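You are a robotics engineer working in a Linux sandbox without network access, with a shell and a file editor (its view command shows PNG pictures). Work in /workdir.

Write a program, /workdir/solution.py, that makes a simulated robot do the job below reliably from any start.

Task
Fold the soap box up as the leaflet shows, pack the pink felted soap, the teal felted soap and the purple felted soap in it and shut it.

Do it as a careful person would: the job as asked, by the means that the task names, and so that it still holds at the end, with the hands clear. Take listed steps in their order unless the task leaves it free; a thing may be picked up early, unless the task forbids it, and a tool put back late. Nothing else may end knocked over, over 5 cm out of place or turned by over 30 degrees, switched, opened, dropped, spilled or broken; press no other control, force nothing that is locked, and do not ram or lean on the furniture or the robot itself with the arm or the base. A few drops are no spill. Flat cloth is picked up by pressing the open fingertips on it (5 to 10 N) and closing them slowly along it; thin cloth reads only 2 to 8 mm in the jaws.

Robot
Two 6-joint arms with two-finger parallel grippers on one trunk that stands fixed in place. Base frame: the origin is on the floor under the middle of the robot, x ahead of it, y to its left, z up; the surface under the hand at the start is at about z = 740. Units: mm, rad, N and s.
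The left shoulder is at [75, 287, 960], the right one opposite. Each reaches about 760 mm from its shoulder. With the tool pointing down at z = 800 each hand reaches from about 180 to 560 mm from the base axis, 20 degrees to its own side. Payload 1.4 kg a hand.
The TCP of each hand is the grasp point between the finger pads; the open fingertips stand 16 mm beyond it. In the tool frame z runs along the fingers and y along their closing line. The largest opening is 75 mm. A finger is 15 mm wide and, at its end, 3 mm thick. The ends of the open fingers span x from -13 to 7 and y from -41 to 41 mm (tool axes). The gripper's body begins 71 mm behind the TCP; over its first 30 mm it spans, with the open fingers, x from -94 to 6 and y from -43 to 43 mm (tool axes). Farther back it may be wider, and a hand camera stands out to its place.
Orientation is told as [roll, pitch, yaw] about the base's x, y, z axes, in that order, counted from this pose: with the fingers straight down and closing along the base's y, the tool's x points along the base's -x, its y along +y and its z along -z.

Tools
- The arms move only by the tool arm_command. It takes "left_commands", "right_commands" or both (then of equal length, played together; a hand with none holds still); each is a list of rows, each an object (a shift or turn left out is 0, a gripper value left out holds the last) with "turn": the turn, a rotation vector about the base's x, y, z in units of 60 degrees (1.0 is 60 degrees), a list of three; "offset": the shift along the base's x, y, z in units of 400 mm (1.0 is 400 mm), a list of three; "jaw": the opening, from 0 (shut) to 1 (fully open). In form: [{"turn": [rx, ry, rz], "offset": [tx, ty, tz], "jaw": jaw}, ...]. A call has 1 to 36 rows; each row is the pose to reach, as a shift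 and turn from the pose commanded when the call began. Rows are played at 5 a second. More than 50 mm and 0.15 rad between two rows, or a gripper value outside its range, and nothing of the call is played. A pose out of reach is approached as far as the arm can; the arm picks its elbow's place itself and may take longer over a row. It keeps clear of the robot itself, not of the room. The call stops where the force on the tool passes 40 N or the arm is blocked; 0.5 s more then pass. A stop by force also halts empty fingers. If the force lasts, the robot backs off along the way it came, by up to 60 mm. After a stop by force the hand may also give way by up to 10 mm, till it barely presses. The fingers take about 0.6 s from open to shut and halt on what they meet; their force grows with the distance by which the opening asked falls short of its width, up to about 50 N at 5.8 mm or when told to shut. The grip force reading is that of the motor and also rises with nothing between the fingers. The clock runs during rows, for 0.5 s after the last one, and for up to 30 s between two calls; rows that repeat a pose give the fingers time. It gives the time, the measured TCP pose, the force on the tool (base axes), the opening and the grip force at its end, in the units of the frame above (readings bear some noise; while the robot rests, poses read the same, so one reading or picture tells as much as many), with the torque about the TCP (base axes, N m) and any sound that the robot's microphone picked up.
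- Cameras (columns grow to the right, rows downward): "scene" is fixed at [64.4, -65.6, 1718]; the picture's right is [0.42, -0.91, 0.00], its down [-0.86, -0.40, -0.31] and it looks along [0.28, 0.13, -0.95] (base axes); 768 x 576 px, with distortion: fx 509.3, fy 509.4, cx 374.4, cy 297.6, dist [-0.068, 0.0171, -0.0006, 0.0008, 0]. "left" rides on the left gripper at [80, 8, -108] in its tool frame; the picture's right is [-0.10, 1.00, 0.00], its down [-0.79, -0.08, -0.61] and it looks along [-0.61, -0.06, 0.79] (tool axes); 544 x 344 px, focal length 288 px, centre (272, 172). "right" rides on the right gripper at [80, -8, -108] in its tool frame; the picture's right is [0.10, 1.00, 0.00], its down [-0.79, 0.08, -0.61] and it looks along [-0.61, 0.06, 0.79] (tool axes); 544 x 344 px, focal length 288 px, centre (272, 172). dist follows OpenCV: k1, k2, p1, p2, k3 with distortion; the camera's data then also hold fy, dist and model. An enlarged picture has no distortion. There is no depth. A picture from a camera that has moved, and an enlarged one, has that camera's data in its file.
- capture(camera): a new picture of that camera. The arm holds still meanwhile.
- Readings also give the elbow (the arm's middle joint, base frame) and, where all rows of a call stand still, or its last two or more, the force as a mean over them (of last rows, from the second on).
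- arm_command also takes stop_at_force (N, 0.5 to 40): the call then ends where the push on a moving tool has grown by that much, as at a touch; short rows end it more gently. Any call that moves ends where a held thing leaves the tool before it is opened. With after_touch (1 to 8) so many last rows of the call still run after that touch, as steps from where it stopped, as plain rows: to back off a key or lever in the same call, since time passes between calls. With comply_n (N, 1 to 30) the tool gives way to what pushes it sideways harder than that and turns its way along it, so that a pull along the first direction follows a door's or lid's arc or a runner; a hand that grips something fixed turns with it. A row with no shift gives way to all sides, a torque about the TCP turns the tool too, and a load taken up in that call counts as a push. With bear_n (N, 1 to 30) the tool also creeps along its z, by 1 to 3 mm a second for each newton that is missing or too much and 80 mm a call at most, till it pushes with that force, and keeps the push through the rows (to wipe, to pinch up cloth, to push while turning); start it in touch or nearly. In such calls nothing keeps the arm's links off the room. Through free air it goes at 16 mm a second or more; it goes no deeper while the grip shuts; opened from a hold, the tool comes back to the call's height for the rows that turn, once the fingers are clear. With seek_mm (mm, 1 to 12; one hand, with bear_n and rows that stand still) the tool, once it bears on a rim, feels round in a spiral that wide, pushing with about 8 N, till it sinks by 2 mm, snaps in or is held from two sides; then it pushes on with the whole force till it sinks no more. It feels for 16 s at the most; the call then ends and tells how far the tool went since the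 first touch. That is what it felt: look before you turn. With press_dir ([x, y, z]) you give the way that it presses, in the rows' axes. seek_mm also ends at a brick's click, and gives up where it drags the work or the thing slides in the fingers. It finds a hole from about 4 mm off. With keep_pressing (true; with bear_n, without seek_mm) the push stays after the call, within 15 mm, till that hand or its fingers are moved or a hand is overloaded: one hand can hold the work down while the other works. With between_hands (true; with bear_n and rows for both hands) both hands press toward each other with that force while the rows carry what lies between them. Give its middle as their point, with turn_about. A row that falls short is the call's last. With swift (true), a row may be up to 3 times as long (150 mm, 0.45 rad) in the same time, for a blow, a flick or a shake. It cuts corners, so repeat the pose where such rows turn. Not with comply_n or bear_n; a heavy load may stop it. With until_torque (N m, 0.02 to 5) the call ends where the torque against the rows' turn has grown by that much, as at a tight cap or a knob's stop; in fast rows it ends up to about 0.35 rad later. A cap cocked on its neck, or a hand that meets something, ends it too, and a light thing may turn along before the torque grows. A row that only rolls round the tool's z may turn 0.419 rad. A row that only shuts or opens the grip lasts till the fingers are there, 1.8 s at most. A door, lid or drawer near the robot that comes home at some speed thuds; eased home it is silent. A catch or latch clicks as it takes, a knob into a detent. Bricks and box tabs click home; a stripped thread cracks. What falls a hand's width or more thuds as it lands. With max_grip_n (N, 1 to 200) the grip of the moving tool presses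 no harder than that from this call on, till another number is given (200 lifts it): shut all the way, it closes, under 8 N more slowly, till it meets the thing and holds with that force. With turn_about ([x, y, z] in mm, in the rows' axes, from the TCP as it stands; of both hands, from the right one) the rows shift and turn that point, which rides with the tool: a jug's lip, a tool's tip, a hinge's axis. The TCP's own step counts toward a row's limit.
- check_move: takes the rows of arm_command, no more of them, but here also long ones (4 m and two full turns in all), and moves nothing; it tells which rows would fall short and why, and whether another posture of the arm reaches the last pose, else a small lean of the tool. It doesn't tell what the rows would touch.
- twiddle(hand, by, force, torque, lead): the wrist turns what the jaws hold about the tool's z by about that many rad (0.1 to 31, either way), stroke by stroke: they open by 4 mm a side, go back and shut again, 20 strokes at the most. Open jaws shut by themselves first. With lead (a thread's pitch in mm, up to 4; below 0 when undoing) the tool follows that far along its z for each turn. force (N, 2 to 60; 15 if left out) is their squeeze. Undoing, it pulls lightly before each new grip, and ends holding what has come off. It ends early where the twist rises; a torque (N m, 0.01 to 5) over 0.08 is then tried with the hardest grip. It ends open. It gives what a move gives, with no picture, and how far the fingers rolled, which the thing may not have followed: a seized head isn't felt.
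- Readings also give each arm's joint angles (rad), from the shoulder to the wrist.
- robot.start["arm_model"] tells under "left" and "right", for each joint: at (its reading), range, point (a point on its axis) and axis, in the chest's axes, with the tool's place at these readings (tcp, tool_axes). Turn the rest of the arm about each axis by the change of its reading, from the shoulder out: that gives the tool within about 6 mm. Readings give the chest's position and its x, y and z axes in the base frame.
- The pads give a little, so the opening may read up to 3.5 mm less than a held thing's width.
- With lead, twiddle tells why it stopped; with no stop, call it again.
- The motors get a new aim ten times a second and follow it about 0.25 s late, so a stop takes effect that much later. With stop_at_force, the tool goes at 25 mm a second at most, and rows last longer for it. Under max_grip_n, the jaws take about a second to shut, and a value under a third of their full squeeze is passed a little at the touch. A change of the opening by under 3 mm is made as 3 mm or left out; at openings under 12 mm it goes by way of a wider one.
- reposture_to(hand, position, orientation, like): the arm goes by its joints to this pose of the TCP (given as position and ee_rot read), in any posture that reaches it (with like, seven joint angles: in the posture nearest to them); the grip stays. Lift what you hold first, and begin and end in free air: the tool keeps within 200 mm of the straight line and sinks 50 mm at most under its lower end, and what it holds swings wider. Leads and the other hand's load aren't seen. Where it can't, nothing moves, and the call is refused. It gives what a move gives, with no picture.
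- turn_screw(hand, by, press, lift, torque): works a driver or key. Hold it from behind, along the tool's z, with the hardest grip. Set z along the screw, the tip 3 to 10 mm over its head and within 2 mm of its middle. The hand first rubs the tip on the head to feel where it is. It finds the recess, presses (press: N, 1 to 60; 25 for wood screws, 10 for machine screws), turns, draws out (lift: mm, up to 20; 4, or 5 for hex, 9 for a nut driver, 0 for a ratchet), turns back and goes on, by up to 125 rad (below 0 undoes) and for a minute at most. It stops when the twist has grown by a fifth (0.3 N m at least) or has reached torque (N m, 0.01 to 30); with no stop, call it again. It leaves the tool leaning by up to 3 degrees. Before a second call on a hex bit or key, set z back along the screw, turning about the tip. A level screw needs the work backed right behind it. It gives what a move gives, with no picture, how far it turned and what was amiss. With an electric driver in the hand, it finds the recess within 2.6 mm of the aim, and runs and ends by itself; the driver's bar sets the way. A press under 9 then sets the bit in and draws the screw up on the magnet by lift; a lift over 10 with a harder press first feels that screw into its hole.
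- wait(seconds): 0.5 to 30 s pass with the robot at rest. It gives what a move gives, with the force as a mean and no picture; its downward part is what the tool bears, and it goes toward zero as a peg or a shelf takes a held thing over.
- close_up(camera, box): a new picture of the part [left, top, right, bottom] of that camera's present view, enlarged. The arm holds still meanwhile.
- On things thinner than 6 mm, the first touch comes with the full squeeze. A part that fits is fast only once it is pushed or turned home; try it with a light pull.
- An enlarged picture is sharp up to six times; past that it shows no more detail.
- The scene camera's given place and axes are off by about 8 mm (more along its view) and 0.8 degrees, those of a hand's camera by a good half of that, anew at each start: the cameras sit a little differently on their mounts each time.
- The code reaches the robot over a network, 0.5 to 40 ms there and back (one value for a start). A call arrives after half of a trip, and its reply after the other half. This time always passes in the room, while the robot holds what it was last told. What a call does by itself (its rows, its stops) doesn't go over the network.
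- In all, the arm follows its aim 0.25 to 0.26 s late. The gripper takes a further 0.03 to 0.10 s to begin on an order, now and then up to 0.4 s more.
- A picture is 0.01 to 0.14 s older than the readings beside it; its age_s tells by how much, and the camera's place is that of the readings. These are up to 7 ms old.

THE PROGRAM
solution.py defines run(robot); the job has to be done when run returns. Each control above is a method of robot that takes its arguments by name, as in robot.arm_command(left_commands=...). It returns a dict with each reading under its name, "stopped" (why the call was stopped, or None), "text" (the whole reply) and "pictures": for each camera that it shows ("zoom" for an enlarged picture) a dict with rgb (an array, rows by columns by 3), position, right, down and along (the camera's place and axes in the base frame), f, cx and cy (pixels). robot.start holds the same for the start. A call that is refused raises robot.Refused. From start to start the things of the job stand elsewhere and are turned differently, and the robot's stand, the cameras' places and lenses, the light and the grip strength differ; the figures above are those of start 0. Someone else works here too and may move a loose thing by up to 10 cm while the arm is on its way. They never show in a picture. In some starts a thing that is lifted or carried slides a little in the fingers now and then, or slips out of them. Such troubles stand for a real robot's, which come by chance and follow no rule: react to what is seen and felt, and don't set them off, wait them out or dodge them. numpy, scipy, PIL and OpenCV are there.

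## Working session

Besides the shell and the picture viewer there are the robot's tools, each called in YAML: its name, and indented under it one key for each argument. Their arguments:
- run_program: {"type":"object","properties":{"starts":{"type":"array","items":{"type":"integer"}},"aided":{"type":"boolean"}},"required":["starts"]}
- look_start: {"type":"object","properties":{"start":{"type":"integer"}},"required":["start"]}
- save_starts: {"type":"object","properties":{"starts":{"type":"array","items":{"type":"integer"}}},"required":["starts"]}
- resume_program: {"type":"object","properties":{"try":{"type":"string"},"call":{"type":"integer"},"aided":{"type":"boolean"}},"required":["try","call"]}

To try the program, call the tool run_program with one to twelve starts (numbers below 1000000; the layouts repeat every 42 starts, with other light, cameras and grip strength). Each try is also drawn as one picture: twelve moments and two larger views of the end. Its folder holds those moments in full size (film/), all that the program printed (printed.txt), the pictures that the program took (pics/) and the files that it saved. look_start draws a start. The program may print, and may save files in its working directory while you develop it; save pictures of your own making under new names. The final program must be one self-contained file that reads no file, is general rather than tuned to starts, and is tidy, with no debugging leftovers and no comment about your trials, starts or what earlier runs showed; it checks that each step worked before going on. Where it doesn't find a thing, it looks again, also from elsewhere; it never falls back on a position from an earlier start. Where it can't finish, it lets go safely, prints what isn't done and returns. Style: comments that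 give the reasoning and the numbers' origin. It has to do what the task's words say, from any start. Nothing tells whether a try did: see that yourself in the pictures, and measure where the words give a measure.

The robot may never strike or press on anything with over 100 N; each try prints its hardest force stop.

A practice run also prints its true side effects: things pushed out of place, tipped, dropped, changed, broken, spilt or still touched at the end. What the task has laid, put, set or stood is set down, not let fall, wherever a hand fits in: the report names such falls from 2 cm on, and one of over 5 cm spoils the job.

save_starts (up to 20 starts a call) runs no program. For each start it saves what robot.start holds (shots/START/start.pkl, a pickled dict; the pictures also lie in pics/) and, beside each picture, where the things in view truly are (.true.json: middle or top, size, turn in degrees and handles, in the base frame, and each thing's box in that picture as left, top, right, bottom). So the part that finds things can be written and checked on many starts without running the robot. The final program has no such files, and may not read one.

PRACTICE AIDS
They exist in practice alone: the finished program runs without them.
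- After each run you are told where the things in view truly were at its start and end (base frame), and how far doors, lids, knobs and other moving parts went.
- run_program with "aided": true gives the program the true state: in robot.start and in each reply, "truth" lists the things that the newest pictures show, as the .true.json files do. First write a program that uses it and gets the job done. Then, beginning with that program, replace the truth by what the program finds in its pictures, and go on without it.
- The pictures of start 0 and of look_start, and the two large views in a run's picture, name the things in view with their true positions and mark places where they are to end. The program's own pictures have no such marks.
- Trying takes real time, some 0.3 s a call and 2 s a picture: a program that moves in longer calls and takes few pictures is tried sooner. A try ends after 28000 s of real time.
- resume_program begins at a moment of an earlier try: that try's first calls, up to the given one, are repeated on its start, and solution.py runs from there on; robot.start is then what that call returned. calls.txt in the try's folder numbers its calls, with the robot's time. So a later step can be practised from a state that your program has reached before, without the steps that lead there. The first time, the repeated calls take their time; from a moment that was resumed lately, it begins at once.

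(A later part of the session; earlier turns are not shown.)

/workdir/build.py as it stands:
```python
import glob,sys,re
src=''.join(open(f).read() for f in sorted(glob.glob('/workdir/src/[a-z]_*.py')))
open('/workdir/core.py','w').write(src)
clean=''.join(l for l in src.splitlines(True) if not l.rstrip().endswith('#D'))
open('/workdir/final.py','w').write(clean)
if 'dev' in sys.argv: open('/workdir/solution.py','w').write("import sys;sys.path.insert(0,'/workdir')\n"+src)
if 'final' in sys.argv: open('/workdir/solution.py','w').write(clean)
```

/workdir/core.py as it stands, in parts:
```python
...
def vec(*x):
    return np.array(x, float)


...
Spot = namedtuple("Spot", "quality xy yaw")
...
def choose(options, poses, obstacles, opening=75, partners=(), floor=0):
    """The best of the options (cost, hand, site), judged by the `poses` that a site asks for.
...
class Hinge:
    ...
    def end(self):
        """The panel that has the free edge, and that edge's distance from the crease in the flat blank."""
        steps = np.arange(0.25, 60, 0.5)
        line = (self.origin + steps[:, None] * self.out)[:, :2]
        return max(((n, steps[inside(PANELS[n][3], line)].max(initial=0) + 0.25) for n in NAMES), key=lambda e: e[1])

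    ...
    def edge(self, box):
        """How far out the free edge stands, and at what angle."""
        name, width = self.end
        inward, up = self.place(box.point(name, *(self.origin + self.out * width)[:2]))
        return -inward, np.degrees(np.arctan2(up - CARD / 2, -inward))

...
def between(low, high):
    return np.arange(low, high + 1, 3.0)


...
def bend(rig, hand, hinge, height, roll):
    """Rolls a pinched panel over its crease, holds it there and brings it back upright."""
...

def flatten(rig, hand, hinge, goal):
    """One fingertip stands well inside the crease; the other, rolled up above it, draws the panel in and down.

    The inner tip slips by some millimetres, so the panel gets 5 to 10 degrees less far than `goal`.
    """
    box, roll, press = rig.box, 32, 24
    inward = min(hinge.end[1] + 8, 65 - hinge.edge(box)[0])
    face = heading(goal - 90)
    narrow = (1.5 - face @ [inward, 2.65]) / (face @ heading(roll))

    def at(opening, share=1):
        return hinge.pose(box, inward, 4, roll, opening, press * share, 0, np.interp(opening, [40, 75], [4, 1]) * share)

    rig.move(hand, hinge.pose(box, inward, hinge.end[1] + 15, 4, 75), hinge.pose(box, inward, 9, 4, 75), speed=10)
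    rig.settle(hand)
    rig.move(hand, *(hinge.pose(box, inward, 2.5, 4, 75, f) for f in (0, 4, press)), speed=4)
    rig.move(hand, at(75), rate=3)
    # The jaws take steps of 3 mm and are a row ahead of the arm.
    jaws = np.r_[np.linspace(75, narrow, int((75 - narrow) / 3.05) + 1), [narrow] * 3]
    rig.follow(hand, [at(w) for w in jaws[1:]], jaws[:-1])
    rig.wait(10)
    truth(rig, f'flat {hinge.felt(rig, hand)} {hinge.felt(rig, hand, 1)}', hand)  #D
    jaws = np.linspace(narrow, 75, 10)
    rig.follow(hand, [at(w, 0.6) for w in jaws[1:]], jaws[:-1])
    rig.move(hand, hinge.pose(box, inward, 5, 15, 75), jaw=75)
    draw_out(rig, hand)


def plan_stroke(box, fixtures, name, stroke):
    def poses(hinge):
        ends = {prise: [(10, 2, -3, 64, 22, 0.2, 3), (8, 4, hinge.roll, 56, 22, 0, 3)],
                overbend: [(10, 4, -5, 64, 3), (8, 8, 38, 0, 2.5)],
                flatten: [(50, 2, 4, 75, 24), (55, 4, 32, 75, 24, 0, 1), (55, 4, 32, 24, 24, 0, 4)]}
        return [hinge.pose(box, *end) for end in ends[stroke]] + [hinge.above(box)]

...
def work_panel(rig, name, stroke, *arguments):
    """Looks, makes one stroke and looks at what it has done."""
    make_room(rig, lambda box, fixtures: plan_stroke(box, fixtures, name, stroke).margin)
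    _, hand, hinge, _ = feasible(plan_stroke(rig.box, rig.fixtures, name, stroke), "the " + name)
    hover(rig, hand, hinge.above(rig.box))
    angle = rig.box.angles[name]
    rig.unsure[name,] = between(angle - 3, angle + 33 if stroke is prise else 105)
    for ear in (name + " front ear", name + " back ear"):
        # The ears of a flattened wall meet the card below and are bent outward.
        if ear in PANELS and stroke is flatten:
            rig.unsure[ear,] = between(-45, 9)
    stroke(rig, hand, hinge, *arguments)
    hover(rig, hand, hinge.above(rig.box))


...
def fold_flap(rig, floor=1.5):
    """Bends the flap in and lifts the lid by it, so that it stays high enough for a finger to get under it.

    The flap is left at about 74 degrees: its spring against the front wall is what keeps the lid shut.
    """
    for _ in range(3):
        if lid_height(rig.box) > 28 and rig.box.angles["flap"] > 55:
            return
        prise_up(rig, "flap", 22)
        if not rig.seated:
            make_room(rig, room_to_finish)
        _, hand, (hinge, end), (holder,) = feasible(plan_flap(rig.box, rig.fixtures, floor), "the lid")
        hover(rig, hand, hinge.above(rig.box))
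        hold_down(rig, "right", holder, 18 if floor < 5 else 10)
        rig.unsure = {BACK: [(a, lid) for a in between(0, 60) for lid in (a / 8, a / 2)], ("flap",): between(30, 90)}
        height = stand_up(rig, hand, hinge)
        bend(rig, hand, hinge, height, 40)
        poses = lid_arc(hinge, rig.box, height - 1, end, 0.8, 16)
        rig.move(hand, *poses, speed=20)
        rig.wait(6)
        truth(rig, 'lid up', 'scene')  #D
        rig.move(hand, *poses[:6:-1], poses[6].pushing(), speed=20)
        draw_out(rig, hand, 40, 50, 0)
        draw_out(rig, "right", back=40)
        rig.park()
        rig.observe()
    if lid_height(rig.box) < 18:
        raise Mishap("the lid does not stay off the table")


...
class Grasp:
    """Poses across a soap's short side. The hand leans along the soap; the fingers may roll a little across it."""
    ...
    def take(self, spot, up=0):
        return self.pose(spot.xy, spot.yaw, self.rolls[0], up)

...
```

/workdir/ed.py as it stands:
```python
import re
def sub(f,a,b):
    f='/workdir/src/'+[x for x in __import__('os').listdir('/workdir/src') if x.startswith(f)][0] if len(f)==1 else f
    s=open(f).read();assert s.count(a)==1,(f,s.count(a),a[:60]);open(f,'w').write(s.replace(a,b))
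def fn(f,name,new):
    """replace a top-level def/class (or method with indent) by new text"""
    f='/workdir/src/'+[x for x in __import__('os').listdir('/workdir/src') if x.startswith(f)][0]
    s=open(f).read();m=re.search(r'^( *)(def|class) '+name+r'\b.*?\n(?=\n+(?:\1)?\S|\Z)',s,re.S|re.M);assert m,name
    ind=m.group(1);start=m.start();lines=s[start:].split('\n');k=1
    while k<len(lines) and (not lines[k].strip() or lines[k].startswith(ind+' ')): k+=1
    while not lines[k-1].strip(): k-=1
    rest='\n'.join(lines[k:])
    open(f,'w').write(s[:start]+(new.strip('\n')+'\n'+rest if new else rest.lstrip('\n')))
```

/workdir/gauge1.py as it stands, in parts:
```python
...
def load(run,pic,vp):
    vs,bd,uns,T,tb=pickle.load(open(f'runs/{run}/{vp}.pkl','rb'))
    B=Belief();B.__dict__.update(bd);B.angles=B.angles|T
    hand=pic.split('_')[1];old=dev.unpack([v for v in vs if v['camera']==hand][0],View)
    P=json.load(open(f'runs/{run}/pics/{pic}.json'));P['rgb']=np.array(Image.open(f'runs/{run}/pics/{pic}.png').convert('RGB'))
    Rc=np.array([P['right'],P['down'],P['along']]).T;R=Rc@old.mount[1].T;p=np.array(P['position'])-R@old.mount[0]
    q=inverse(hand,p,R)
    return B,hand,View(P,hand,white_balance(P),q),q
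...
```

```bash
cd /workdir; cat src/b_see.py
```

```text
# ---------------------------------------------------------------- seeing the card

def edge_samples(step=3.0):
    """Points along the panels' borders: panel, place, outward normal and, on a crease, its name."""
    rows = []
    for name in NAMES:
        corners = np.array(PANELS[name][3], float)
        for a, b in zip(corners, np.roll(corners, -1, 0)):
            length = np.linalg.norm(b - a)
            along = (b - a) / length
            normal = vec(along[1], -along[0])
            for s in np.arange(2, length - 1.9, step):
                x = a + along * s
                met = [n for n in NAMES if inside(PANELS[n][3], (x + normal * 0.4)[None])[0]]
                crease = 0 if not met else NAMES.index(name if PANELS[name][0] == met[0] else met[0])
                rows.append([NAMES.index(name), *x, *normal, crease])
    rows = np.array(rows)
    return rows[:, 0].astype(int), rows[:, 1:3], rows[:, 3:5], rows[:, 5].astype(int)


EDGE_PANEL, EDGE_AT, EDGE_OUT, EDGE_CREASE = edge_samples()
MOVES_WITH = {n: np.array([n in lineage(m) for m in NAMES]) for n in NAMES[1:]}


# The unknowns: the box's x, y and yaw; each arm's errors, and every camera's shift and turn on its mount.
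ERRORS = {"left": slice(3, 21), "right": slice(21, 39), "scene": slice(39, 45)}
UNKNOWNS = 45


def white_balance(views):
    """Gains that give the bench the green that it has in neutral light: under any cast, it is the least red."""
    rgb = np.vstack([gaussian_filter(view.raw[:280] if view.q is not None else view.raw, (1.5, 1.5, 0)).reshape(-1, 3)
                     for view in views]) + 1
    rgb = rgb[rgb[:, 1] > 0.4 * np.percentile(rgb[:, 1], 85)]
    red = np.log(rgb[:, 0] / rgb[:, 1])
    return vec(92, 113, 100) / np.median(rgb[red < np.percentile(red, 8) + 0.1], 0)


class View:
    """A picture and its camera: "scene", or a hand's with the joint readings q. The bench begins at x = `edge`."""

    def __init__(self, picture, camera, gains, edge, q=None, flex=0):
        self.camera, self.q = camera, None if q is None else q + flex
        self.raw, self.edge, self.arms = np.asarray(picture["rgb"], np.float32), edge, None
        self.covered = np.zeros(self.raw.shape[:2], np.uint8)
        self.focal = vec(picture["f"], picture.get("fy", picture["f"]))
        self.centre = vec(picture["cx"], picture["cy"])
        self.dist = picture.get("dist")
        u, _, vt = np.linalg.svd(np.array([picture["right"], picture["down"], picture["along"]], float).T)
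        self.p, self.R = vec(*picture["position"]), u @ vt
        p, R = (np.zeros(3), np.eye(3)) if q is None else forward(camera, q, NO_ERRORS)
        self.mount = R.T @ (self.p - p), R.T @ self.R
        self.balance(gains)

    def balance(self, gains):
        rgb = (self.raw * gains).astype(np.float32)
        # Where red is burnt out but blue is far from it, red is at least as strong as on card.
        burnt = (self.raw[..., 0] > 250) & (self.raw[..., 2] < 225)
        rgb[burnt, 0] = np.maximum(rgb[burnt, 0], 1.18 * rgb[burnt, 1])
        self.rgb = gaussian_filter(rgb, (0.7, 0.7, 0))
        # Red less green is above zero on card and below on the table, in light and in shade.
        self.tan = self.rgb[..., 0] - self.rgb[..., 1]
        self.light = self.rgb[..., 0] + self.rgb[..., 1] + 8

    def correct(self, state, jitter=np.zeros(6)):
        """Puts the camera where the known errors have it; returns how it moves with each of them."""
        errors = state[ERRORS[self.camera]]
        p, R = (np.zeros(3), np.eye(3)) if self.q is None else forward(self.camera, self.q, errors)
        self.p = p + R @ (self.mount[0] + errors[-6:-3]) + jitter[:3]
        self.R = rot(jitter[3:]) @ R @ rot(errors[-3:]) @ self.mount[1]
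        on_mount = np.kron(np.eye(2), R)
        return on_mount if self.q is None else np.c_[error_effects(self.camera, self.q, self.p, errors), on_mount]

    def project(self, x):
        c = (x - self.p) @ self.R
        n = c[..., :2] / np.maximum(c[..., 2:], 10)
        if self.dist is not None:
            k1, k2, p1, p2, k3 = self.dist
            a, b = n[..., 0], n[..., 1]
            r = np.minimum(a * a + b * b, 1.5)
            gain = 1 + k1 * r + k2 * r * r + k3 * r ** 3
            n = np.stack([a * gain + 2 * p1 * a * b + p2 * (r + 2 * a * a),
                          b * gain + p1 * (r + 2 * b * b) + 2 * p2 * a * b], -1)
        return self.centre + self.focal * n

    def sample(self, image, px):
        return map_coordinates(image, [px[..., 1], px[..., 0]], float, order=1, cval=np.nan)

    def cover(self, spheres):
        """Marks what the arms hide."""
        self.covered[:], self.arms = 0, spheres
        # The gripper's body fills the foot of a hand's picture.
        self.covered[280:] = self.q is not None
        depths = (spheres[:, :3] - self.p) @ self.R[:, 2]
        for px, radius, depth in zip(self.project(spheres[:, :3]), spheres[:, 3], depths):
            if depth > radius + 35 and abs(px).max() < 3000:
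                cv2.circle(self.covered, (int(px[0]), int(px[1])), int(self.focal[0] * radius / depth), 1, -1)

    def shows(self, px):
        return self.sample(self.covered, px) < 0.5


def visible_edges(box, view, only=None):
    """The card's contour in a view: panel, place, pixel, outward normal and whether card lies behind."""
    placed = box.placed()
    eye = view.p
    R = np.array([placed[n][0] for n in NAMES])[EDGE_PANEL]
    t = np.array([placed[n][1] for n in NAMES])[EDGE_PANEL]
    face = R[:, :, 2]
    x = np.einsum("nij,nj->ni", R[:, :, :2], EDGE_AT) + face * CARD / 2 + t
    out = np.einsum("nij,nj->ni", R[:, :, :2], EDGE_OUT)
    # A crease only makes a contour once it is well folded.
    fold = vec(90, *(box.angles[n] for n in NAMES[1:]))[EDGE_CREASE]
    keep = (fold > 40) & (True if only is None else only[EDGE_PANEL])
    panel, x, out, face = EDGE_PANEL[keep], x[keep], out[keep], face[keep]
    # Of the two corners of a cut, the contour is the one that stands out as seen from the camera.
    facing = np.sign(((eye - x) * face).sum(1))
    open_cut = ((eye - x) * out).sum(1) > 0
    x = x + face * (facing * np.where(open_cut, -0.6, 1) * CARD / 2)[:, None]
    px = view.project(x)
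    along = np.cross(face, out)
    tangent = view.project(x + along) - px
    normal = tangent[:, ::-1] * [1, -1] / (np.linalg.norm(tangent, axis=1)[:, None] + 1e-9)
    outward = ((view.project(x + out) - px) * normal).sum(1)
    normal *= np.sign(outward)[:, None]
    # Follow a ray 3.6 mm outside the contour, across any slit: card before it hides it, card behind it backs it.
    aside = np.cross(along, x - eye)
    aside *= (np.sign((aside * out).sum(1)) / np.linalg.norm(aside, axis=1))[:, None]
    ray = x + aside * 3.6 - eye
    reach = np.linalg.norm(ray, axis=1)
    hidden, backed = np.zeros((2, len(x)), bool)
    for i, name in enumerate(NAMES):
        Rn, tn = placed[name]
        e, d = (eye - tn) @ Rn, ray @ Rn
        s = (CARD / 2 - e[2]) / (d[:, 2] + 1e-9)
        hit = e[:2] + d[:, :2] * s[:, None]
        met = inside(PANELS[name][3], hit) & (s > 0) & (panel != i)
        hidden |= met & ((s - 1) * reach < 4)
        backed |= met
    # Before the floor, the card cannot be told by its colour.
    hidden |= ~backed & (eye[0] + ray[:, 0] * (TABLE - eye[2]) / np.minimum(ray[:, 2], -1) < view.edge)
    h, w = view.tan.shape
    ok = ~hidden & (px > 3).all(1) & (px < [w - 4, h - 4]).all(1) & ((x - eye) @ view.R[:, 2] > 40) & view.shows(px)
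    return panel[ok], x[ok], px[ok], normal[ok], backed[ok]


def edge_strength(view, px, normal, backed, reach):
    """How much like the card's contour the picture is, in half pixels along each normal (0 to 1)."""
    offsets = np.arange(-reach - 2, reach + 2.01, 0.5)
    line = px[:, None] + normal[:, None] * offsets[:, None]
    tan, light = view.sample(view.tan, line), view.sample(view.light, line)
    hue = tan / light
    own, other = hue[:, :-8], hue[:, 8:]
    on_table = (tan[:, 2:-6] - tan[:, 6:-2]) / light[:, :-8] / 0.10 * (own > 0.03) * (other < -0.025)
    on_card = abs(np.log(light[:, 2:-6] / light[:, 6:-2])) / 0.25 * (own > 0.04) * (other > 0.04)
    return offsets[4:-4], np.nan_to_num(np.where(backed[:, None], on_card, on_table))


def match_edges(box, view, reach, only=None):
    """Contour points and how far outward (px) the picture has them."""
    panel, x, px, normal, backed = visible_edges(box, view, only)
    offsets, strength = edge_strength(view, px, normal, backed, reach)
    rows = np.arange(len(px))
    k = (strength * (1 - 0.4 * abs(offsets) / reach))[:, 1:-1].argmax(1) + 1
    a, b, c = strength[rows, k - 1], strength[rows, k], strength[rows, k + 1]
    shift = offsets[k] + 0.5 * np.clip((a - c) / (2 * np.minimum(a - 2 * b + c, -1e-6)), -1, 1)
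    ok = b > 0.3
    return panel[ok], x[ok], px[ok], normal[ok], shift[ok], backed[ok]


def borne_out(box, views, only=None, reach=1.5):
    """For each contour point that should show: how well the pictures bear it out, and whether card lies behind."""
    found, behind = [np.zeros(0)], [np.zeros(0, bool)]
    for view in views:
        _, _, px, normal, backed = visible_edges(box, view, only)
        if len(px):
            found.append(np.minimum(edge_strength(view, px, normal, backed, reach)[1].max(1) / 0.6, 1))
            behind.append(backed)
    return np.concatenate(found), np.concatenate(behind)


def agreement(box, views, only=None):
    """Number of contour points that the pictures bear out, and of those that should show."""
    found, backed = borne_out(box, views, only)
    weight = np.where(backed, 0.6, 1)
    return found @ weight, weight.sum()


def finger_tips(views):
    """Pixels of the two open fingertips: the tops of the shapes that rise into the picture and are dark in all views."""
    light = np.max([view.rgb[..., 1] / np.percentile(view.rgb[100:200, 220:330, 1], 70) for view in views], 0)
    tips = []
    for left, right in ((150, 255), (290, 395)):
        dark = cv2.morphologyEx((light[95:215, left:right] < 0.62).astype(np.uint8), cv2.MORPH_OPEN, np.ones((3, 3)))
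        count, labels = cv2.connectedComponents(dark)
        if not dark[-1].any():
            return None
        rows, columns = np.nonzero(labels == np.bincount(labels[-1], dark[-1], count).argmax())
        column = columns[rows <= rows.min() + 2].mean() + left
        # The end is where the brightness is half way from the finger's to the background's.
        down = np.arange(rows.min() - 4, rows.min() + 4.01, 0.1) + 95
        profile = map_coordinates(light, [down, down * 0 + column], order=1)
        tips.append([column, down[np.argmax(profile < (profile[0] + profile[-1]) / 2)]])
    return np.array(tips) if 140 < np.linalg.norm(np.subtract(*tips)) < 178 else None


class Belief:
    """A Kalman filter of the unknowns, and the creases' angles."""

    def __init__(self):
        arm = np.r_[np.radians([0.8, 1.4, 2, 3.5, 2, 2.5]), 4, 4, 4, np.radians([0.5, 0.8, 0.1]),
                    4.5, 3.5, 4.5, np.radians([0.5] * 3)]
        spread = np.diag(np.r_[10, 10, 0.05, arm, arm, [9] * 3, np.radians([0.9] * 3)])
        # Ahead of its shoulder a hand reads nearly right: the shoulder's shift makes up for the other errors.
        for hand in HANDS:
            q, part = np.radians([0, 30, 90, 60, 90, 0]), spread[ERRORS[hand]]
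            part[6:9] = 2 * part[6:9] - error_effects(hand, q, forward(hand, q, NO_ERRORS)[0], NO_ERRORS)[:3] @ part[:12]
        self.state, self.cov = np.zeros(UNKNOWNS), spread @ spread.T
        self.angles = dict.fromkeys(NAMES[1:], 0.0)

    @property
    def box(self):
        return Box(self.state[:2], np.degrees(self.state[2]), self.angles)

    def put(self, box):
        self.state[:3], self.angles = [*box.xy, np.radians(box.yaw)], dict(box.angles)

    def copy(self):
        other = Belief()
        other.state, other.cov, other.angles = self.state.copy(), self.cov.copy(), dict(self.angles)
        return other

    def loosen(self, mm, deg):
        """The box may have moved by about this much."""
        self.cov[:3, :3] += np.diag(vec(mm, mm, np.radians(deg)) ** 2)

    def arm_errors(self, hand):
        return self.state[ERRORS[hand]][:12]

    def learn_mount(self, view, tips):
        """The fingertips' pixels tell how the camera really sits on the hand."""
        part = np.arange(UNKNOWNS)[ERRORS[view.camera]][12:]

        def pixels(state):
            view.correct(state)
            p, R = forward(view.camera, view.q, state[ERRORS[view.camera]])
            return view.project(vec([6, -39, 15.3], [6, 39, 15.3]) @ R.T + p).ravel()

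        J = np.zeros((4, UNKNOWNS))
        start = self.state.copy()
        for _ in range(3):
            now = pixels(self.state)
            for i in part:
                J[:, i] = (pixels(self.state + np.eye(UNKNOWNS)[i] * 1e-3) - now) / 1e-3
            gain = self.cov @ J.T @ np.linalg.inv(J @ self.cov @ J.T + np.eye(4) * 0.5 ** 2)
            self.state = start + gain @ (tips.ravel() - now + J @ (self.state - start))
        self.cov -= gain @ J @ self.cov

    def fitted(self, views, folds=None, reaches=(10, 6, 4, 3, 3), jitter=1.0, only=None, guess=0):
        """The belief after fitting the card's contour in the views.

        `folds` tells for some creases by how many degrees they may be off. Each view may be off by
        a further `jitter` mm and 0.15 degrees as many times: the play that joint offsets leave.
        """
        folds = folds or {}
        first = UNKNOWNS + len(folds)
        size = first + 6 * len(views)
        prior = np.zeros((size, size))
        prior[:UNKNOWNS, :UNKNOWNS] = np.linalg.inv(self.cov)
        play = np.tile(np.repeat([jitter, np.radians(0.15) * jitter], 3), len(views))
        prior[UNKNOWNS:, UNKNOWNS:] = np.diag(np.r_[np.radians(list(folds.values())), play] ** -2)
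        change, new = np.zeros(size), self.copy()
        change[:UNKNOWNS] = guess
        new.state += guess
        for reach in reaches:
            box = new.box
            placed = box.placed()
            J, shifts, trust = [], [], []
            for i, view in enumerate(views):
                own = slice(first + 6 * i, first + 6 * i + 6)
                moves = view.correct(new.state, change[own])
                panel, x, px, normal, shift, backed = match_edges(box, view, reach, only)
                g = np.stack([((view.project(x + e) - px) * normal).sum(1) for e in (EX, EY, EZ)], 1)
                rows = np.zeros((len(x), size))
                rows[:, :2], rows[:, 2] = g[:, :2], np.cross(x - placed["base"][1], g)[:, 2]
                for j, name in enumerate(folds):
                    R, t = placed[name]
                    pivot, axis = R @ [*PANELS[name][1], CARD / 2] + t, R @ [*PANELS[name][2], 0]
                    rows[:, UNKNOWNS + j] = np.cross(x - pivot, g) @ axis * MOVES_WITH[name][panel]
                rows[:, own] = -np.c_[g, np.cross(x - view.p, g)]
                rows[:, ERRORS[view.camera]] = rows[:, own] @ moves
                J.append(rows)
                shifts.append(shift)
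                # Neighbouring points err together: each counts as good to 1.5 px, card on card to 3 px.
                trust.append(np.where(backed, 3.0, 1.5) ** -2)
            J, shifts, trust = np.vstack(J), np.concatenate(shifts), np.concatenate(trust)
            step = np.zeros(size)
            for scale in np.geomspace(reach, max(reach / 6, 1), 8):
                weight = trust / (1 + ((shifts - J @ step) / scale) ** 2) ** 2
                information = J.T @ (J * weight[:, None]) + prior
                step = np.linalg.solve(information, J.T @ (weight * shifts) - prior @ change)
            change += step
            new.state = self.state + change[:UNKNOWNS]
            for name, angle in zip(folds, change[UNKNOWNS:first]):
                new.angles[name] = self.angles[name] + np.degrees(angle)
        for i, view in enumerate(views):
            view.correct(new.state, change[first + 6 * i:first + 6 * i + 6])
        new.cov = np.linalg.inv(information)[:UNKNOWNS, :UNKNOWNS]
        return new

    def calibrated(self, view):
        """The belief after a hand's look at the flat blank, and the share of the contour that bears it out.

        At first such a picture may be 40 px off, so the fit starts from the best of many draws of the arm's errors.
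        """
        grid = vec(*itertools.product(range(-170, 171, 9), range(-225, 371, 9), [CARD]))
        card = np.any([inside(PANELS[name][3], grid) for name in NAMES], 0)
        x, part = self.box.world(grid), ERRORS[view.camera]
        cardness = np.clip(view.tan / view.light / 0.03, -1, 1)

        def overlap(guess):
            view.correct(self.state + guess)
            px = view.project(x)
            seen = view.shows(px) & (x[:, 0] > view.edge)
            return (view.sample(cardness, px[seen]) * np.where(card[seen], 1, -1)).sum() / (seen.sum() + 20)

        guesses = np.zeros((500, UNKNOWNS))
        guesses[1:, part] = np.random.default_rng(0).multivariate_normal(np.zeros(18), 2 * self.cov[part, part], 499)
        fits = []
        for guess in sorted(guesses, key=overlap)[-4:]:
            new = self.fitted([view], reaches=(14, 10, 6, 4, 3, 3), guess=guess)
            found, total = agreement(new.box, [view])
            fits.append((found / (total + 10), new))
        return max(fits, key=lambda fit: fit[0])[::-1]

    def shifted_to_fit(self, views, only, mm, deg):
        """The belief with the box at the best of a grid of places, judged by the panels `only`."""
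        steps = [np.linspace(-k, k, n) for k, n in ((mm, 25), (mm, 25), (np.radians(deg), 11))]
        grid = np.array(list(itertools.product(*steps)))
        score, box = -2 * ((grid / grid.max(0)) ** 2).sum(1), self.box
        for view in views:
            view.correct(self.state)
            _, x, px, normal, backed = visible_edges(box, view, only)
            if len(x):
                g = np.stack([((view.project(x + e) - px) * normal).sum(1) for e in (EX, EY, EZ)], 1)
                shift = grid @ np.c_[g[:, :2], np.cross(x - box.world([0, 0, 0]), g)[:, 2]].T
                reach = int(min(abs(shift).max(), 70)) + 1
                strength = maximum_filter1d(np.minimum(edge_strength(view, px, normal, backed, reach)[1], 0.6), 9)
                k = np.clip(np.rint(2 * (shift + reach)).astype(int), 0, 4 * reach)
                score += strength[np.arange(len(x)), k] @ np.where(backed, 0.4, 1)
        new = self.copy()
        new.state[:3] += grid[score.argmax()]
        return new

    def realigned(self, scene, view, only):
        """In a new posture a hand may be 20 mm off. If its view then fits badly, the arm's errors are sought anew."""
        def share(belief):
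            found, total = agreement(belief.box, [view], only)
            return (found + 5) / (total + 10)

        usual = share(self.fitted([scene, view], reaches=(6, 4, 3), only=only))
        if usual > 0.6:
            return self
        new, part = self.fitted([scene], reaches=(6, 4, 3), only=only), ERRORS[view.camera]
        new.loosen(2, 0.5)
        new.cov[part, part] += Belief().cov[part, part] / 4
        guess = np.zeros(UNKNOWNS)
        guess[part][6:8] = new.state[:2] - new.shifted_to_fit([view], only, 24, 0.1).state[:2]
        new = new.fitted([scene, view], reaches=(10, 6, 4, 3), only=only, guess=guess)
        return new if share(new) > max(usual + 0.2, 0.6) else self

    def best_angles(self, views, names, candidates):
        """Of the candidates for a crease and those that hang on it, the angles that the views bear out best."""
        def merit(angles):
            # A contour against other card is weaker proof: creases and shadows look the same.
            found, backed = borne_out(self.box.changed(angles), views, MOVES_WITH[names[0]], 2.0)
            return np.where(backed, 0.4 * (found - 0.3), found - 0.45).sum()

        for view in views:
            view.correct(self.state)
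        return max((dict(zip(names, np.atleast_1d(row))) for row in candidates), key=merit)

    def followed(self, views, unsure, mm=20, deg=5):
        """The belief after the box has moved a little and the creases in `unsure` have changed.

        Its keys are tuples of creases, its values the angles that they may have now.
        """
        changed = [name for names in unsure for name in names]
        still = ~np.any([MOVES_WITH[name] for name in changed] + [np.zeros(len(NAMES), bool)], 0)
        new = self.shifted_to_fit(views, still, mm, deg)
        new.loosen(mm / 3, deg / 3)
        for view in views[1:]:
            # What the arm's model leaves out changes with its posture, by about a millimetre.
            new.cov[ERRORS[view.camera], ERRORS[view.camera]][6:9, 6:9] += np.eye(3)
            new = new.realigned(views[0], view, still)
        if unsure:
            rough = new.fitted(views, reaches=(6, 4, 3), only=still)
            for names, candidates in list(unsure.items()) * min(len(unsure), 2):
                rough.angles |= rough.best_angles(views, names, candidates)
            new.state[:3], new.angles = rough.state[:3], rough.angles
        return new.fitted(views, dict.fromkeys(changed, 4), reaches=(6, 4, 3, 3))
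```

```bash
cd /workdir; cat src/c_find.py; cat lg.sh tr.sh sum.sh; ls runs | tail -20; cat ev.py; cat v.py
```

```text
# ---------------------------------------------------------------- finding things

# Colours as the logarithms of red and of blue over green, after the white balance.
CHROMA = {"bench": (-0.2, -0.12), "card": (0.17, -0.33), "paper": (0.06, -0.1),
          "pink": (0.31, 0.08), "teal": (-0.43, -0.02), "purple": (0.2, 0.32)}
SOAPS = ("pink", "teal", "purple")
SOAP_SIZE = vec(74, 48, 23)
Spot = namedtuple("Spot", "quality xy yaw")


class Map:
    """A view redrawn on the level plane at height z, in cells of `step` mm; rows run along x."""

    def __init__(self, view, centre, half, step, z=TABLE):
        self.eye, self.z, self.step, self.corner = view.p, z, step, vec(*centre) - half
        axes = [np.arange(c, c + 2 * h + 1, step) for c, h in zip(self.corner, half)]
        px = view.project(np.stack(np.meshgrid(*axes, [z], indexing="ij"), -1)[:, :, 0])
        self.seen = view.shows(px)
        rgb = np.log(np.nan_to_num([view.sample(view.rgb[..., k], px) for k in range(3)]) + 2)
        self.distance = {name: np.hypot(rgb[0] - rgb[1] - r, rgb[2] - rgb[1] - b) for name, (r, b) in CHROMA.items()}

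    def likeness(self, colour):
        """1 where this colour is the nearest; 0 where another is or nothing is seen."""
        others = np.min([d for name, d in self.distance.items() if name != colour], 0)
        return np.clip(0.5 + (np.minimum(others, 0.25) - self.distance[colour]) / 0.1, 0, 1) * self.seen

    def shadow(self, x):
        """Where the camera sees these points on the plane."""
        return (self.eye + (x - self.eye) * (self.z - self.eye[2]) / (x[:, 2:] - self.eye[2]))[:, :2]

    def outlines(self, box):
        return [self.shadow(np.c_[PANELS[name][3], np.zeros(len(PANELS[name][3]))] @ R.T + t)
                for name, (R, t) in box.placed().items()]

    def drawn(self, polygons, corner, shape):
        image = np.zeros(shape, np.float32)
        for polygon in polygons:
            cv2.fillPoly(image, [np.rint((polygon - corner)[:, ::-1] / self.step * 8).astype(np.int32)], 1, shift=3)
        return image

    def search(self, colour, yaws, outlines, rim, bench_before=False):
        """The best place for a shape of this colour with a rim (mm) of other colours round it, or of bench before it.

        `outlines` gives the shape's polygons about its origin for a yaw.
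        """
        own = self.likeness(colour).astype(np.float32)
        wrong = 1 - self.likeness("bench").astype(np.float32) if bench_before else own
        ring = cv2.getStructuringElement(cv2.MORPH_ELLIPSE, (2 * int(rim / self.step) + 1,) * 2)
        ring[:len(ring) // 2] *= not bench_before
        best = Spot(-2, None, None)
        for yaw in yaws:
            polygons = outlines(yaw)
            n = int((abs(np.vstack(polygons)).max() + rim) / self.step) + 2
            shape = self.drawn(polygons, -n * self.step, (2 * n + 1,) * 2)
            border = cv2.dilate(shape, ring) - shape
            fit = (cv2.filter2D(own, -1, shape / shape.sum(), borderType=cv2.BORDER_CONSTANT)
                   - cv2.filter2D(wrong, -1, border / border.sum()))
            if fit.max() > best.quality:
                best = Spot(fit.max(), self.corner + self.step * vec(*np.unravel_index(fit.argmax(), fit.shape)), yaw)
        return best


def bench_map(view):
    return Map(view, (480, 100), (380, 640), 4)


def rectangle(low, high, yaw):
    corners = vec(low, (high[0], low[1]), high, (low[0], high[1]))
    return corners @ turn(EZ, yaw)[:2, :2].T


def find_box(view, box):
    """Searches the bench for the card, folded as `box` is."""
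    bench = bench_map(view)
    return bench.search("card", range(-180, 180, 3),
                        lambda yaw: [outline - box.xy for outline in bench.outlines(Box(box.xy, yaw, box.angles))], 14)


def free_bench(view, box):
    """The x of the bench's near edge, and a function that tells how far points are from other things on it."""
    bench = bench_map(view)
    green = cv2.medianBlur((bench.likeness("bench") > 0.5).astype(np.uint8), 5) > 0
    # Where the edge is hidden, green begins later; it runs along y.
    first = [column.argmax() for column in green.T[100:250] if column.any()]
    edge = bench.corner[0] + bench.step * np.percentile(first, 30)
    free = green | (cv2.dilate(bench.drawn(bench.outlines(box), bench.corner, green.shape), np.ones((7, 7))) > 0)
    free[:int((edge + 50 - bench.corner[0]) / bench.step)] |= ~bench.seen[:int((edge + 50 - bench.corner[0]) / bench.step)]
    free[:int((edge + 16 - bench.corner[0]) / bench.step)] = True
    distance = cv2.distanceTransform(cv2.medianBlur(free.astype(np.uint8), 5), cv2.DIST_L2, 3) * bench.step
    return edge, lambda x: map_coordinates(distance, ((x[:, :2] - bench.corner) / bench.step).T, order=1, mode="nearest")


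def find_leaflet(view):
    """Finds the middle of the leaflet's foot: a strip of paper 420 mm long with bench before it."""
    return Map(view, (680, 140), (240, 500), 4).search(
        "paper", range(-16, 17, 2), lambda yaw: [rectangle((0, -210), (16, 210), yaw)], 24, bench_before=True)


def leaflet_spheres(spot):
    """The leaflet is 297 mm high and its top leans back by 65 mm."""
    x = vec(*itertools.product(np.linspace(0, 1, 15), np.linspace(-215, 215, 21)))
    x = np.c_[65 * x[:, 0], x[:, 1], 297 * x[:, 0]] @ turn(EZ, spot.yaw).T + [*spot.xy, TABLE]
    return np.c_[x, np.full(len(x), 8)]


def find_soap(view, colour, z, near=None):
    """Searches for a soap whose middle is at height z: on all the bench, or within 120 mm of `near`."""
    ring = np.array([(x * a, y * b) for x, y in ((37, 12), (34, 20), (26, 24)) for a in (-1, 1) for b in (-1, 1)])
    # It is rounded like a pebble: widest at half height.
    pebble = np.vstack([np.c_[ring * k, np.full(len(ring), h)] for k, h in ((1, -3), (1, 3), (0.85, 10))])

    def search(area, at, yaws):
        def outlines(yaw):
            points = area.shadow(pebble @ turn(EZ, yaw).T + [*at, z]) - at
            return [cv2.convexHull(points.astype(np.float32))[:, 0]]

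        return area.search(colour, yaws, outlines, 8)

    area = Map(view, (480, -80), (380, 560), 4, z) if near is None else Map(view, near, (160, 160), 4, z)
    rough = search(area, area.corner + vec(*area.seen.shape) * 2, range(0, 180, 15))
    return search(Map(view, rough.xy, (60, 60), 1, z), rough.xy, rough.yaw + np.arange(-20, 21, 2.5))
#!/bin/bash
# lg.sh RUN_startS from to : log lines, shortened
sed -n "$2,$3p" /workdir/runs/$1/log.txt | sed -E "s/np.float64//g; s/'//g; s/along: /a/; s/flip: /f/g; s/lean: /l/; s/roll: /r/; s/tilt: /t/g; s/away: /w/g; s/spin: /s/g; s/\(the readings.*//; s/array//g; s/ +/ /g; s/ seen//; s/plan the/P/" | cut -c1-${4:-150}
#!/bin/bash
awk -v a=$2 -v b=$3 '$1>=a && $1<=b' /workdir/runs/$1/trace.txt | sed -E 's/ +/ /g; s/ goal/ g/; s/ turn/ t/; s/ push/ p/; s/ jaw/ j/; s/\.0 / /g'
#!/bin/bash
# sum.sh RUN [regex] [max lines] [width]: terse logs
cd /workdir; for d in runs/$1_*; do echo "== $d"; grep -E "${2:-flat|MISH|GIVE|CRASH|TEXT|slid|room|STEP|Error}" $d/log.txt | sed -E "s/np.float64//g; s/'//g; s/along: /a/; s/flip: /f/; s/lean: /l/; s/roll: /r/; s/\(the readings.*//; s/ +/ /g" | cut -c1-${4:-130} | head -${3:-30}; done
081_start18
082_start18
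083_start18
084_start18
085_start18
086_start0
086_start11
086_start14
086_start18
086_start7
087_start0
087_start14
088_start12
088_start29
088_start34
089_start12
089_start19
089_start34
090_start7
091_start7
import sys,pickle,glob,core,dev,numpy as np
from multiprocessing import Pool
from core import *
def conv(bd):
    B=Belief();B.__dict__.update(bd)
    if len(B.state)==33:
        i=np.r_[0:9,15:27,33:45];s=np.zeros(45);s[i]=B.state;c=np.diag(np.r_[[1]*3,np.tile([1]*6+[9]*3+[1e-5]*3+[1]*6,2),[1]*6]*1.);c[np.ix_(i,i)]=B.cov;B.state,B.cov=s,c
    return B
def one(f):
    views,bd,unsure,T,tb=pickle.load(open(f,'rb'))
    if not unsure: return
    U=[n for c in unsure for n in c]
    if U==['top']: return
    B=conv(bd);B.angles|={k:v for k,v in T.items() if k not in U and k not in('top','inner')}
    for k in unsure:
        if len(k)==1 and k[0] in T and T[k[0]]<min(unsure[k]): unsure[k]=between(T[k[0]]-12,max(unsure[k]))
    new=B.followed([dev.unpack(v,View) for v in views],unsure,20,5)
    return f[5:].replace('_start','s').replace('.pkl',''),[(dev.short(k),round(new.angles[k]),round(T[k])) for k in U if k in T]
fs=sorted(f for r in sys.argv[1:] for f in glob.glob(f'runs/{r}*/v*.pkl'))
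R=[r for r in Pool(2).map(one,fs) if r];E=np.array([a-b for _,l in R for _,a,b in l])
print(len(E),'median',np.median(abs(E)),'>4:',(abs(E)>4).sum(),'>8:',(abs(E)>8).sum())
print(*[f"{f}:{k}={a}({b})" for f,l in R for k,a,b in l if abs(a-b)>4])
import sys,pickle,core,dev,cv2,numpy as np
G=vars(core);ims=[]
run=sys.argv[1]
for n in sys.argv[2:]:
    views,bd,unsure,T,tb=pickle.load(open(f'runs/{run}/v{int(n):04d}.pkl','rb'))
    views=[dev.unpack(v,core.View) for v in views]
    b=core.Belief();b.__dict__.update(bd)
    new=b.followed(views,unsure,20,5)
    print({k:(round(new.angles[k]),round(T.get(k,-99))) for k in core.NAMES[1:] if abs(new.angles[k]-T.get(k,-99))>3 or any(k in u for u in unsure)})
    for v in views:
        v.correct(new.state);print(np.round(core.agreement(new.box,[v])),v.rgb.shape)
        dev.overlay(G,new.box,v,'o.png',1.5 if v.q is not None else 1);im=cv2.imread('o.png');ims.append(cv2.resize(im,None,fx=516/im.shape[0],fy=516/im.shape[0]))
rows=[np.hstack(ims[i:i+2]) for i in range(0,len(ims),2)];w=max(r.shape[1] for r in rows)
cv2.imwrite('o.png',np.vstack([np.pad(r,((0,0),(0,w-r.shape[1]),(0,0))) for r in rows]))
```

```bash
cd /workdir; python3 - <<'E'
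from ed import *
sub('f','''def flatten(rig, hand, hinge, goal):
    """One fingertip stands well inside the crease; the other, rolled up above it, draws the panel in and down.

    The inner tip slips by some millimetres, so the panel gets 5 to 10 degrees less far than `goal`.
    """
    box, roll, press = rig.box, 32, 24
    inward = min(hinge.end[1] + 8, 65 - hinge.edge(box)[0])
''','''def stance(hinge):
    """How far inward the inner tip stands to flatten a panel, and the roll that keeps the outer one under its edge."""
    return (39, 24) if "wing" in hinge.name else (55, 32)


def flatten(rig, hand, hinge, goal):
    """One fingertip stands well inside the crease; the other, rolled up above it, draws the panel in and down.

    The inner tip slips by some millimetres, so the panel gets 5 to 10 degrees less far than `goal`.
    """
    box, press, (inward, roll) = rig.box, 24, stance(hinge)
    inward = min(inward, 65 - hinge.edge(box)[0])
''')
sub('f','''        ends = {prise:''','''        inward, roll = stance(hinge)
        ends = {prise:''')
sub('f','''flatten: [(50, 2, 4, 75, 24), (55, 4, 32, 75, 24, 0, 1), (55, 4, 32, 24, 24, 0, 4)]}''','''flatten: [(inward, 2, 4, 75, 24), (inward, 4, roll, 75, 24, 0, 1), (inward, 4, roll, 24, 24, 0, 4)]}''')
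sub('f','''    rig.unsure[name,] = between(angle - 3, angle + 33 if stroke is prise else 105)''','''    rig.unsure[name,] = between(angle - 3, angle + 33) if stroke is prise else between(min(angle - 3, 48), 105)''')
sub('f','''        bend(rig, hand, hinge, height, 40)
''','''        bend(rig, hand, hinge, height, 40)
        rig.belief.angles["flap"] = 74
''')
E
python3 build.py dev
ls shots | head -80 | tr '\n' ' '; python3 -c "
import json;d=json.load(open('shots/100/pics/000_scene.true.json'));print([(t['name'],t.get('centre'),t.get('yaw'),t.get('size')) for t in d if 'soap box ' not in t['name']] if isinstance(d,list) else d.keys())"; ls shots/100 shots/100/pics
```

```text
0 1 10 100 101 102 103 104 105 106 107 108 109 11 110 111 112 113 114 115 116 117 118 119 12 120 121 122 123 124 125 126 127 128 129 13 130 131 132 133 134 135 136 137 138 139 14 140 141 142 143 144 145 146 147 148 149 15 150 151 152 153 154 155 156 157 158 159 16 17 18 19 2 20 21 22 23 24 25 26 dict_keys(['time_s', 'things'])
shots/100:
pics
start.pkl

shots/100/pics:
000_left.json
000_left.png
000_left.true.json
000_right.json
000_right.png
000_right.true.json
000_scene.json
000_scene.png
000_scene.true.json
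```

resume_program:
  try: "091_start7"
  call: 0

```text
refused: call: 1 to 1273 in that try
```

```bash
cd /workdir; echo '{"resume":"091/s7","step":8,"last":10}' > cfg.json; cat > t.py <<'E'
import json,core,numpy as np
from core import *
np.set_printoptions(precision=0,suppress=True)
for s in range(42):
    T={t['name']:t for t in json.load(open(f'shots/{s}/pics/000_scene.true.json'))['things']}
    tr=[t for n,t in T.items() if 'tray' in n]
    so=[t for n,t in T.items() if 'felted' in n]
    out=[]
    for t in sorted(so,key=lambda t:t['centre'][0]):
        spot=Spot(1,vec(*t['centre'][:2]),t['yaw'])
        opts=[(abs(l)/6+abs(a)/3,'right',Grasp(f,l,(a,0),0)) for f in(1,-1) for l in (0,12,-12,24,-24,34,-34) for a in (0,8,-8)]
        m=choose(opts,lambda g:[g.take(spot),g.take(spot,80)],np.zeros((0,4)),62,floor=48).margin
        out.append('(%d %d %d: %d)'%(*spot.xy,spot.yaw,m))
    print(s,[(t['centre'][:2],t['yaw']) for t in tr],*out)
E
python3 t.py
```

```text
0 [([382.0, -178.0], -91.0)] (297 -177 -91: 20) (382 -178 -91: 19) (467 -179 -91: 19)
1 [([492.0, -188.0], -173.0)] (481 -103 -173: 20) (492 -188 -173: 20) (503 -272 -173: 20)
2 [([349.0, -188.0], 177.0)] (344 -273 177: 20) (349 -188 177: 19) (354 -104 177: 20)
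3 [([308.0, -279.0], 13.0)] (289 -196 13: 19) (308 -279 13: 20) (326 -362 13: 19)
4 [([386.0, -264.0], -83.0)] (301 -274 -83: 19) (386 -264 -83: 19) (470 -254 -83: 20)
5 [] (349 -156 -95: 20) (434 -164 -95: 20) (519 -171 -95: 20)
6 [([431.0, -108.0], -68.0)] (352 -141 -68: 20) (431 -108 -68: 20) (509 -76 -68: 19)
7 [] (469 -190 -84: 20) (554 -181 -84: 20) (638 -172 -84: -1000)
8 [] (516 -272 93: 19) (601 -267 93: 13) (686 -262 93: -1000)
9 [([448.0, -131.0], -104.0)] (365 -110 -104: 20) (448 -131 -104: 20) (530 -152 -104: 20)
10 [([361.0, -46.0], -82.0)] (277 -59 -82: 20) (361 -46 -82: 20) (445 -34 -82: 16)
11 [([492.0, -277.0], 11.0)] (476 -193 11: 20) (492 -277 11: 20) (507 -360 11: 19)
12 [([365.0, -247.0], 0.0)] (365 -247 0: 20) (365 -162 0: 20) (366 -332 0: 20)
13 [] (362 -72 -97: 20) (446 -82 -97: 20) (531 -92 -97: 20)
14 [([398.0, -317.0], 6.0)] (390 -232 6: 20) (398 -317 6: 20) (407 -402 6: 20)
15 [] (300 -65 -90: 19) (385 -65 -90: 19) (470 -65 -90: 19)
16 [] (462 -111 -96: 20) (547 -120 -96: 15) (631 -129 -96: -23)
17 [([594.0, -145.0], 87.0)] (509 -140 87: 20) (594 -145 87: 13) (679 -150 87: -1000)
18 [] (392 -99 -94: 20) (477 -104 -94: 20) (562 -109 -94: 13)
19 [([411.0, -172.0], 161.0)] (383 -252 161: 20) (411 -172 161: 20) (439 -92 161: 19)
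20 [([335.0, -252.0], -95.0)] (250 -245 -95: 20) (335 -252 -95: 20) (420 -260 -95: 20)
21 [([314.0, -170.0], -172.0)] (302 -86 -172: 20) (314 -170 -172: 20) (325 -254 -172: 20)
22 [([409.0, -266.0], 161.0)] (382 -346 161: 20) (409 -266 161: 20) (437 -185 161: 20)
23 [([273.0, -284.0], 174.0)] (264 -369 174: 2) (273 -284 174: 0) (282 -200 174: 9)
24 [([265.0, -165.0], 159.0)] (235 -244 159: -4) (265 -165 159: 2) (295 -86 159: 20)
25 [] (485 -131 -97: 20) (569 -140 -97: 10) (654 -150 -97: -1000)
26 [] (384 -164 -85: 20) (468 -157 -85: 19) (553 -149 -85: 20)
27 [] (472 -247 89: 20) (557 -249 89: 20) (642 -252 89: -1000)
28 [] (573 -256 96: 13) (657 -248 96: -1000) (742 -239 96: -1000)
29 [] (526 -221 -103: 20) (609 -240 -103: 13) (691 -259 -103: -1000)
30 [([343.0, -200.0], -97.0)] (259 -189 -97: 19) (343 -200 -97: 19) (427 -211 -97: 20)
31 [] (452 -161 -83: 20) (537 -151 -83: 20) (621 -140 -83: -1000)
32 [([398.0, -144.0], 86.0)] (313 -138 86: 20) (398 -144 86: 19) (482 -149 86: 20)
33 [] (515 -318 -89: 20) (600 -316 -89: 13) (685 -314 -89: -1000)
34 [([330.0, -239.0], -165.0)] (308 -156 -165: 20) (330 -239 -165: 20) (352 -321 -165: 20)
35 [([351.0, -204.0], 60.0)] (278 -162 60: 20) (351 -204 60: 19) (425 -246 60: 19)
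36 [([405.0, -201.0], 172.0)] (394 -285 172: 20) (405 -201 172: 19) (416 -116 172: 20)
37 [] (346 -66 82: 20) (430 -78 82: 20) (514 -90 82: 20)
38 [([385.0, -136.0], -100.0)] (302 -121 -100: 20) (385 -136 -100: 20) (469 -151 -100: 20)
39 [([469.0, -126.0], -99.0)] (385 -114 -99: 20) (469 -126 -99: 20) (553 -139 -99: 12)
40 [] (364 -202 97: 20) (448 -192 97: 20) (532 -182 97: 20)
41 [([542.0, -155.0], -85.0)] (458 -163 -85: 20) (542 -155 -85: 19) (627 -147 -85: -1000)
```

resume_program:
  try: "091_start7"
  call: 742
  aided: true

```text
start 7: the program ran to its end; ended at 2112 s after 408 calls; force stops 0; side effects: none; picture: runs/092_start7/film.png
truly, at the start (base frame, mm): soap box middle [487.0, 129.0, 741.0], turned 32.0 degrees; pink felted soap middle [469.0, -190.0, 755.0], turned -84.0 degrees; soap box inside top [486.0, 131.0, 743.0], turned 32.0 degrees; teal felted soap middle [554.0, -181.0, 755.0], turned -84.0 degrees; purple felted soap middle [638.0, -172.0, 755.0], turned -84.0 degrees; soap box left back ear middle [336.0, 164.0, 741.0], turned to 0.0 degrees (shut 90.0, open 0.0); soap box left side middle [394.0, 71.0, 741.0], turned to 0.0 degrees (shut 90.0, open 0.0); soap box left lid wing middle [286.0, 261.0, 741.0], turned to 0.0 degrees (shut 90.0, open 0.0); soap box back wall middle [428.0, 223.0, 741.0], turned to -0.0 degrees (shut 90.0, open 0.0); soap box lid middle [373.0, 312.0, 741.0], turned to -0.0 degrees (shut 90.0, open 0.0); soap box left front ear middle [453.0, -24.0, 741.0], turned to -0.0 degrees (shut 90.0, open 0.0); soap box front wall middle [546.0, 36.0, 741.0], turned to -0.0 degrees (shut 90.0, open 0.0); soap box right back ear middle [522.0, 281.0, 741.0], turned to 0.0 degrees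 (shut 90.0, open 0.0); soap box wall top middle [560.0, 13.0, 741.0], turned to -0.0 degrees (shut 90.0, open 0.0); soap box lid flap middle [319.0, 397.0, 741.0], turned to 0.0 degrees (shut 90.0, open 0.0); soap box right side middle [580.0, 188.0, 741.0], turned to -0.0 degrees (shut 90.0, open 0.0)
truly, at the end (base frame, mm): soap box middle [454.0, 130.0, 741.0], turned -5.0 degrees; pink felted soap middle [469.0, -190.0, 755.0], turned -84.0 degrees; soap box inside top [454.0, 132.0, 743.0], turned -5.0 degrees; teal felted soap middle [554.0, -181.0, 755.0], turned -84.0 degrees; purple felted soap middle [638.0, -172.0, 755.0], turned -84.0 degrees; soap box left lid wing middle [393.0, 350.0, 780.0], turned to 97.1 degrees (shut 90.0, open 0.0); soap box lid flap middle [480.0, 425.0, 793.0], turned to 74.8 degrees (shut 90.0, open 0.0); soap box lid middle [472.0, 343.0, 762.0], turned to -0.7 degrees (shut 90.0, open 0.0); soap box left back ear middle [401.0, 216.0, 765.0], turned to 96.1 degrees (shut 90.0, open 0.0); soap box back wall middle [463.0, 240.0, 745.0], turned to 9.6 degrees (shut 90.0, open 0.0); soap box right lid wing middle [552.0, 336.0, 780.0], turned to 96.5 degrees (shut 90.0, open 0.0); soap box left side middle [367.0, 138.0, 765.0], turned to 89.9 degrees (shut 90.0, open 0.0)
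truly, parts that move: soap box left back ear turns from 90 (shut) to 0 (open) degrees: 0 at the start, 0 to 96.9 on the way, 96.1 at the end; soap box left side turns from 90 (shut) to 0 (open) degrees: 0 at the start, 0 to 89.9 on the way, 89.9 at the end; soap box left lid wing turns from 90 (shut) to 0 (open) degrees: 0 at the start, 0 to 163.3 on the way, 97.1 at the end; soap box back wall turns from 90 (shut) to 0 (open) degrees: -0 at the start, -0.7 to 87.3 on the way, 9.6 at the end; soap box lid turns from 90 (shut) to 0 (open) degrees: -0 at the start, -2.7 to 10 on the way, -0.7 at the end; soap box left front ear turns from 90 (shut) to 0 (open) degrees: -0 at the start, -0 to 89.6 on the way, 89.6 at the end; soap box front wall turns from 90 (shut) to 0 (open) degrees: -0 at the start, -0 to 89.4 on the way, 89.4 at the end; soap box right back ear turns from 90 (shut) to 0 (open) degrees: 0 at the start, 0 to 91.7 on the way, 91.2 at the end
```

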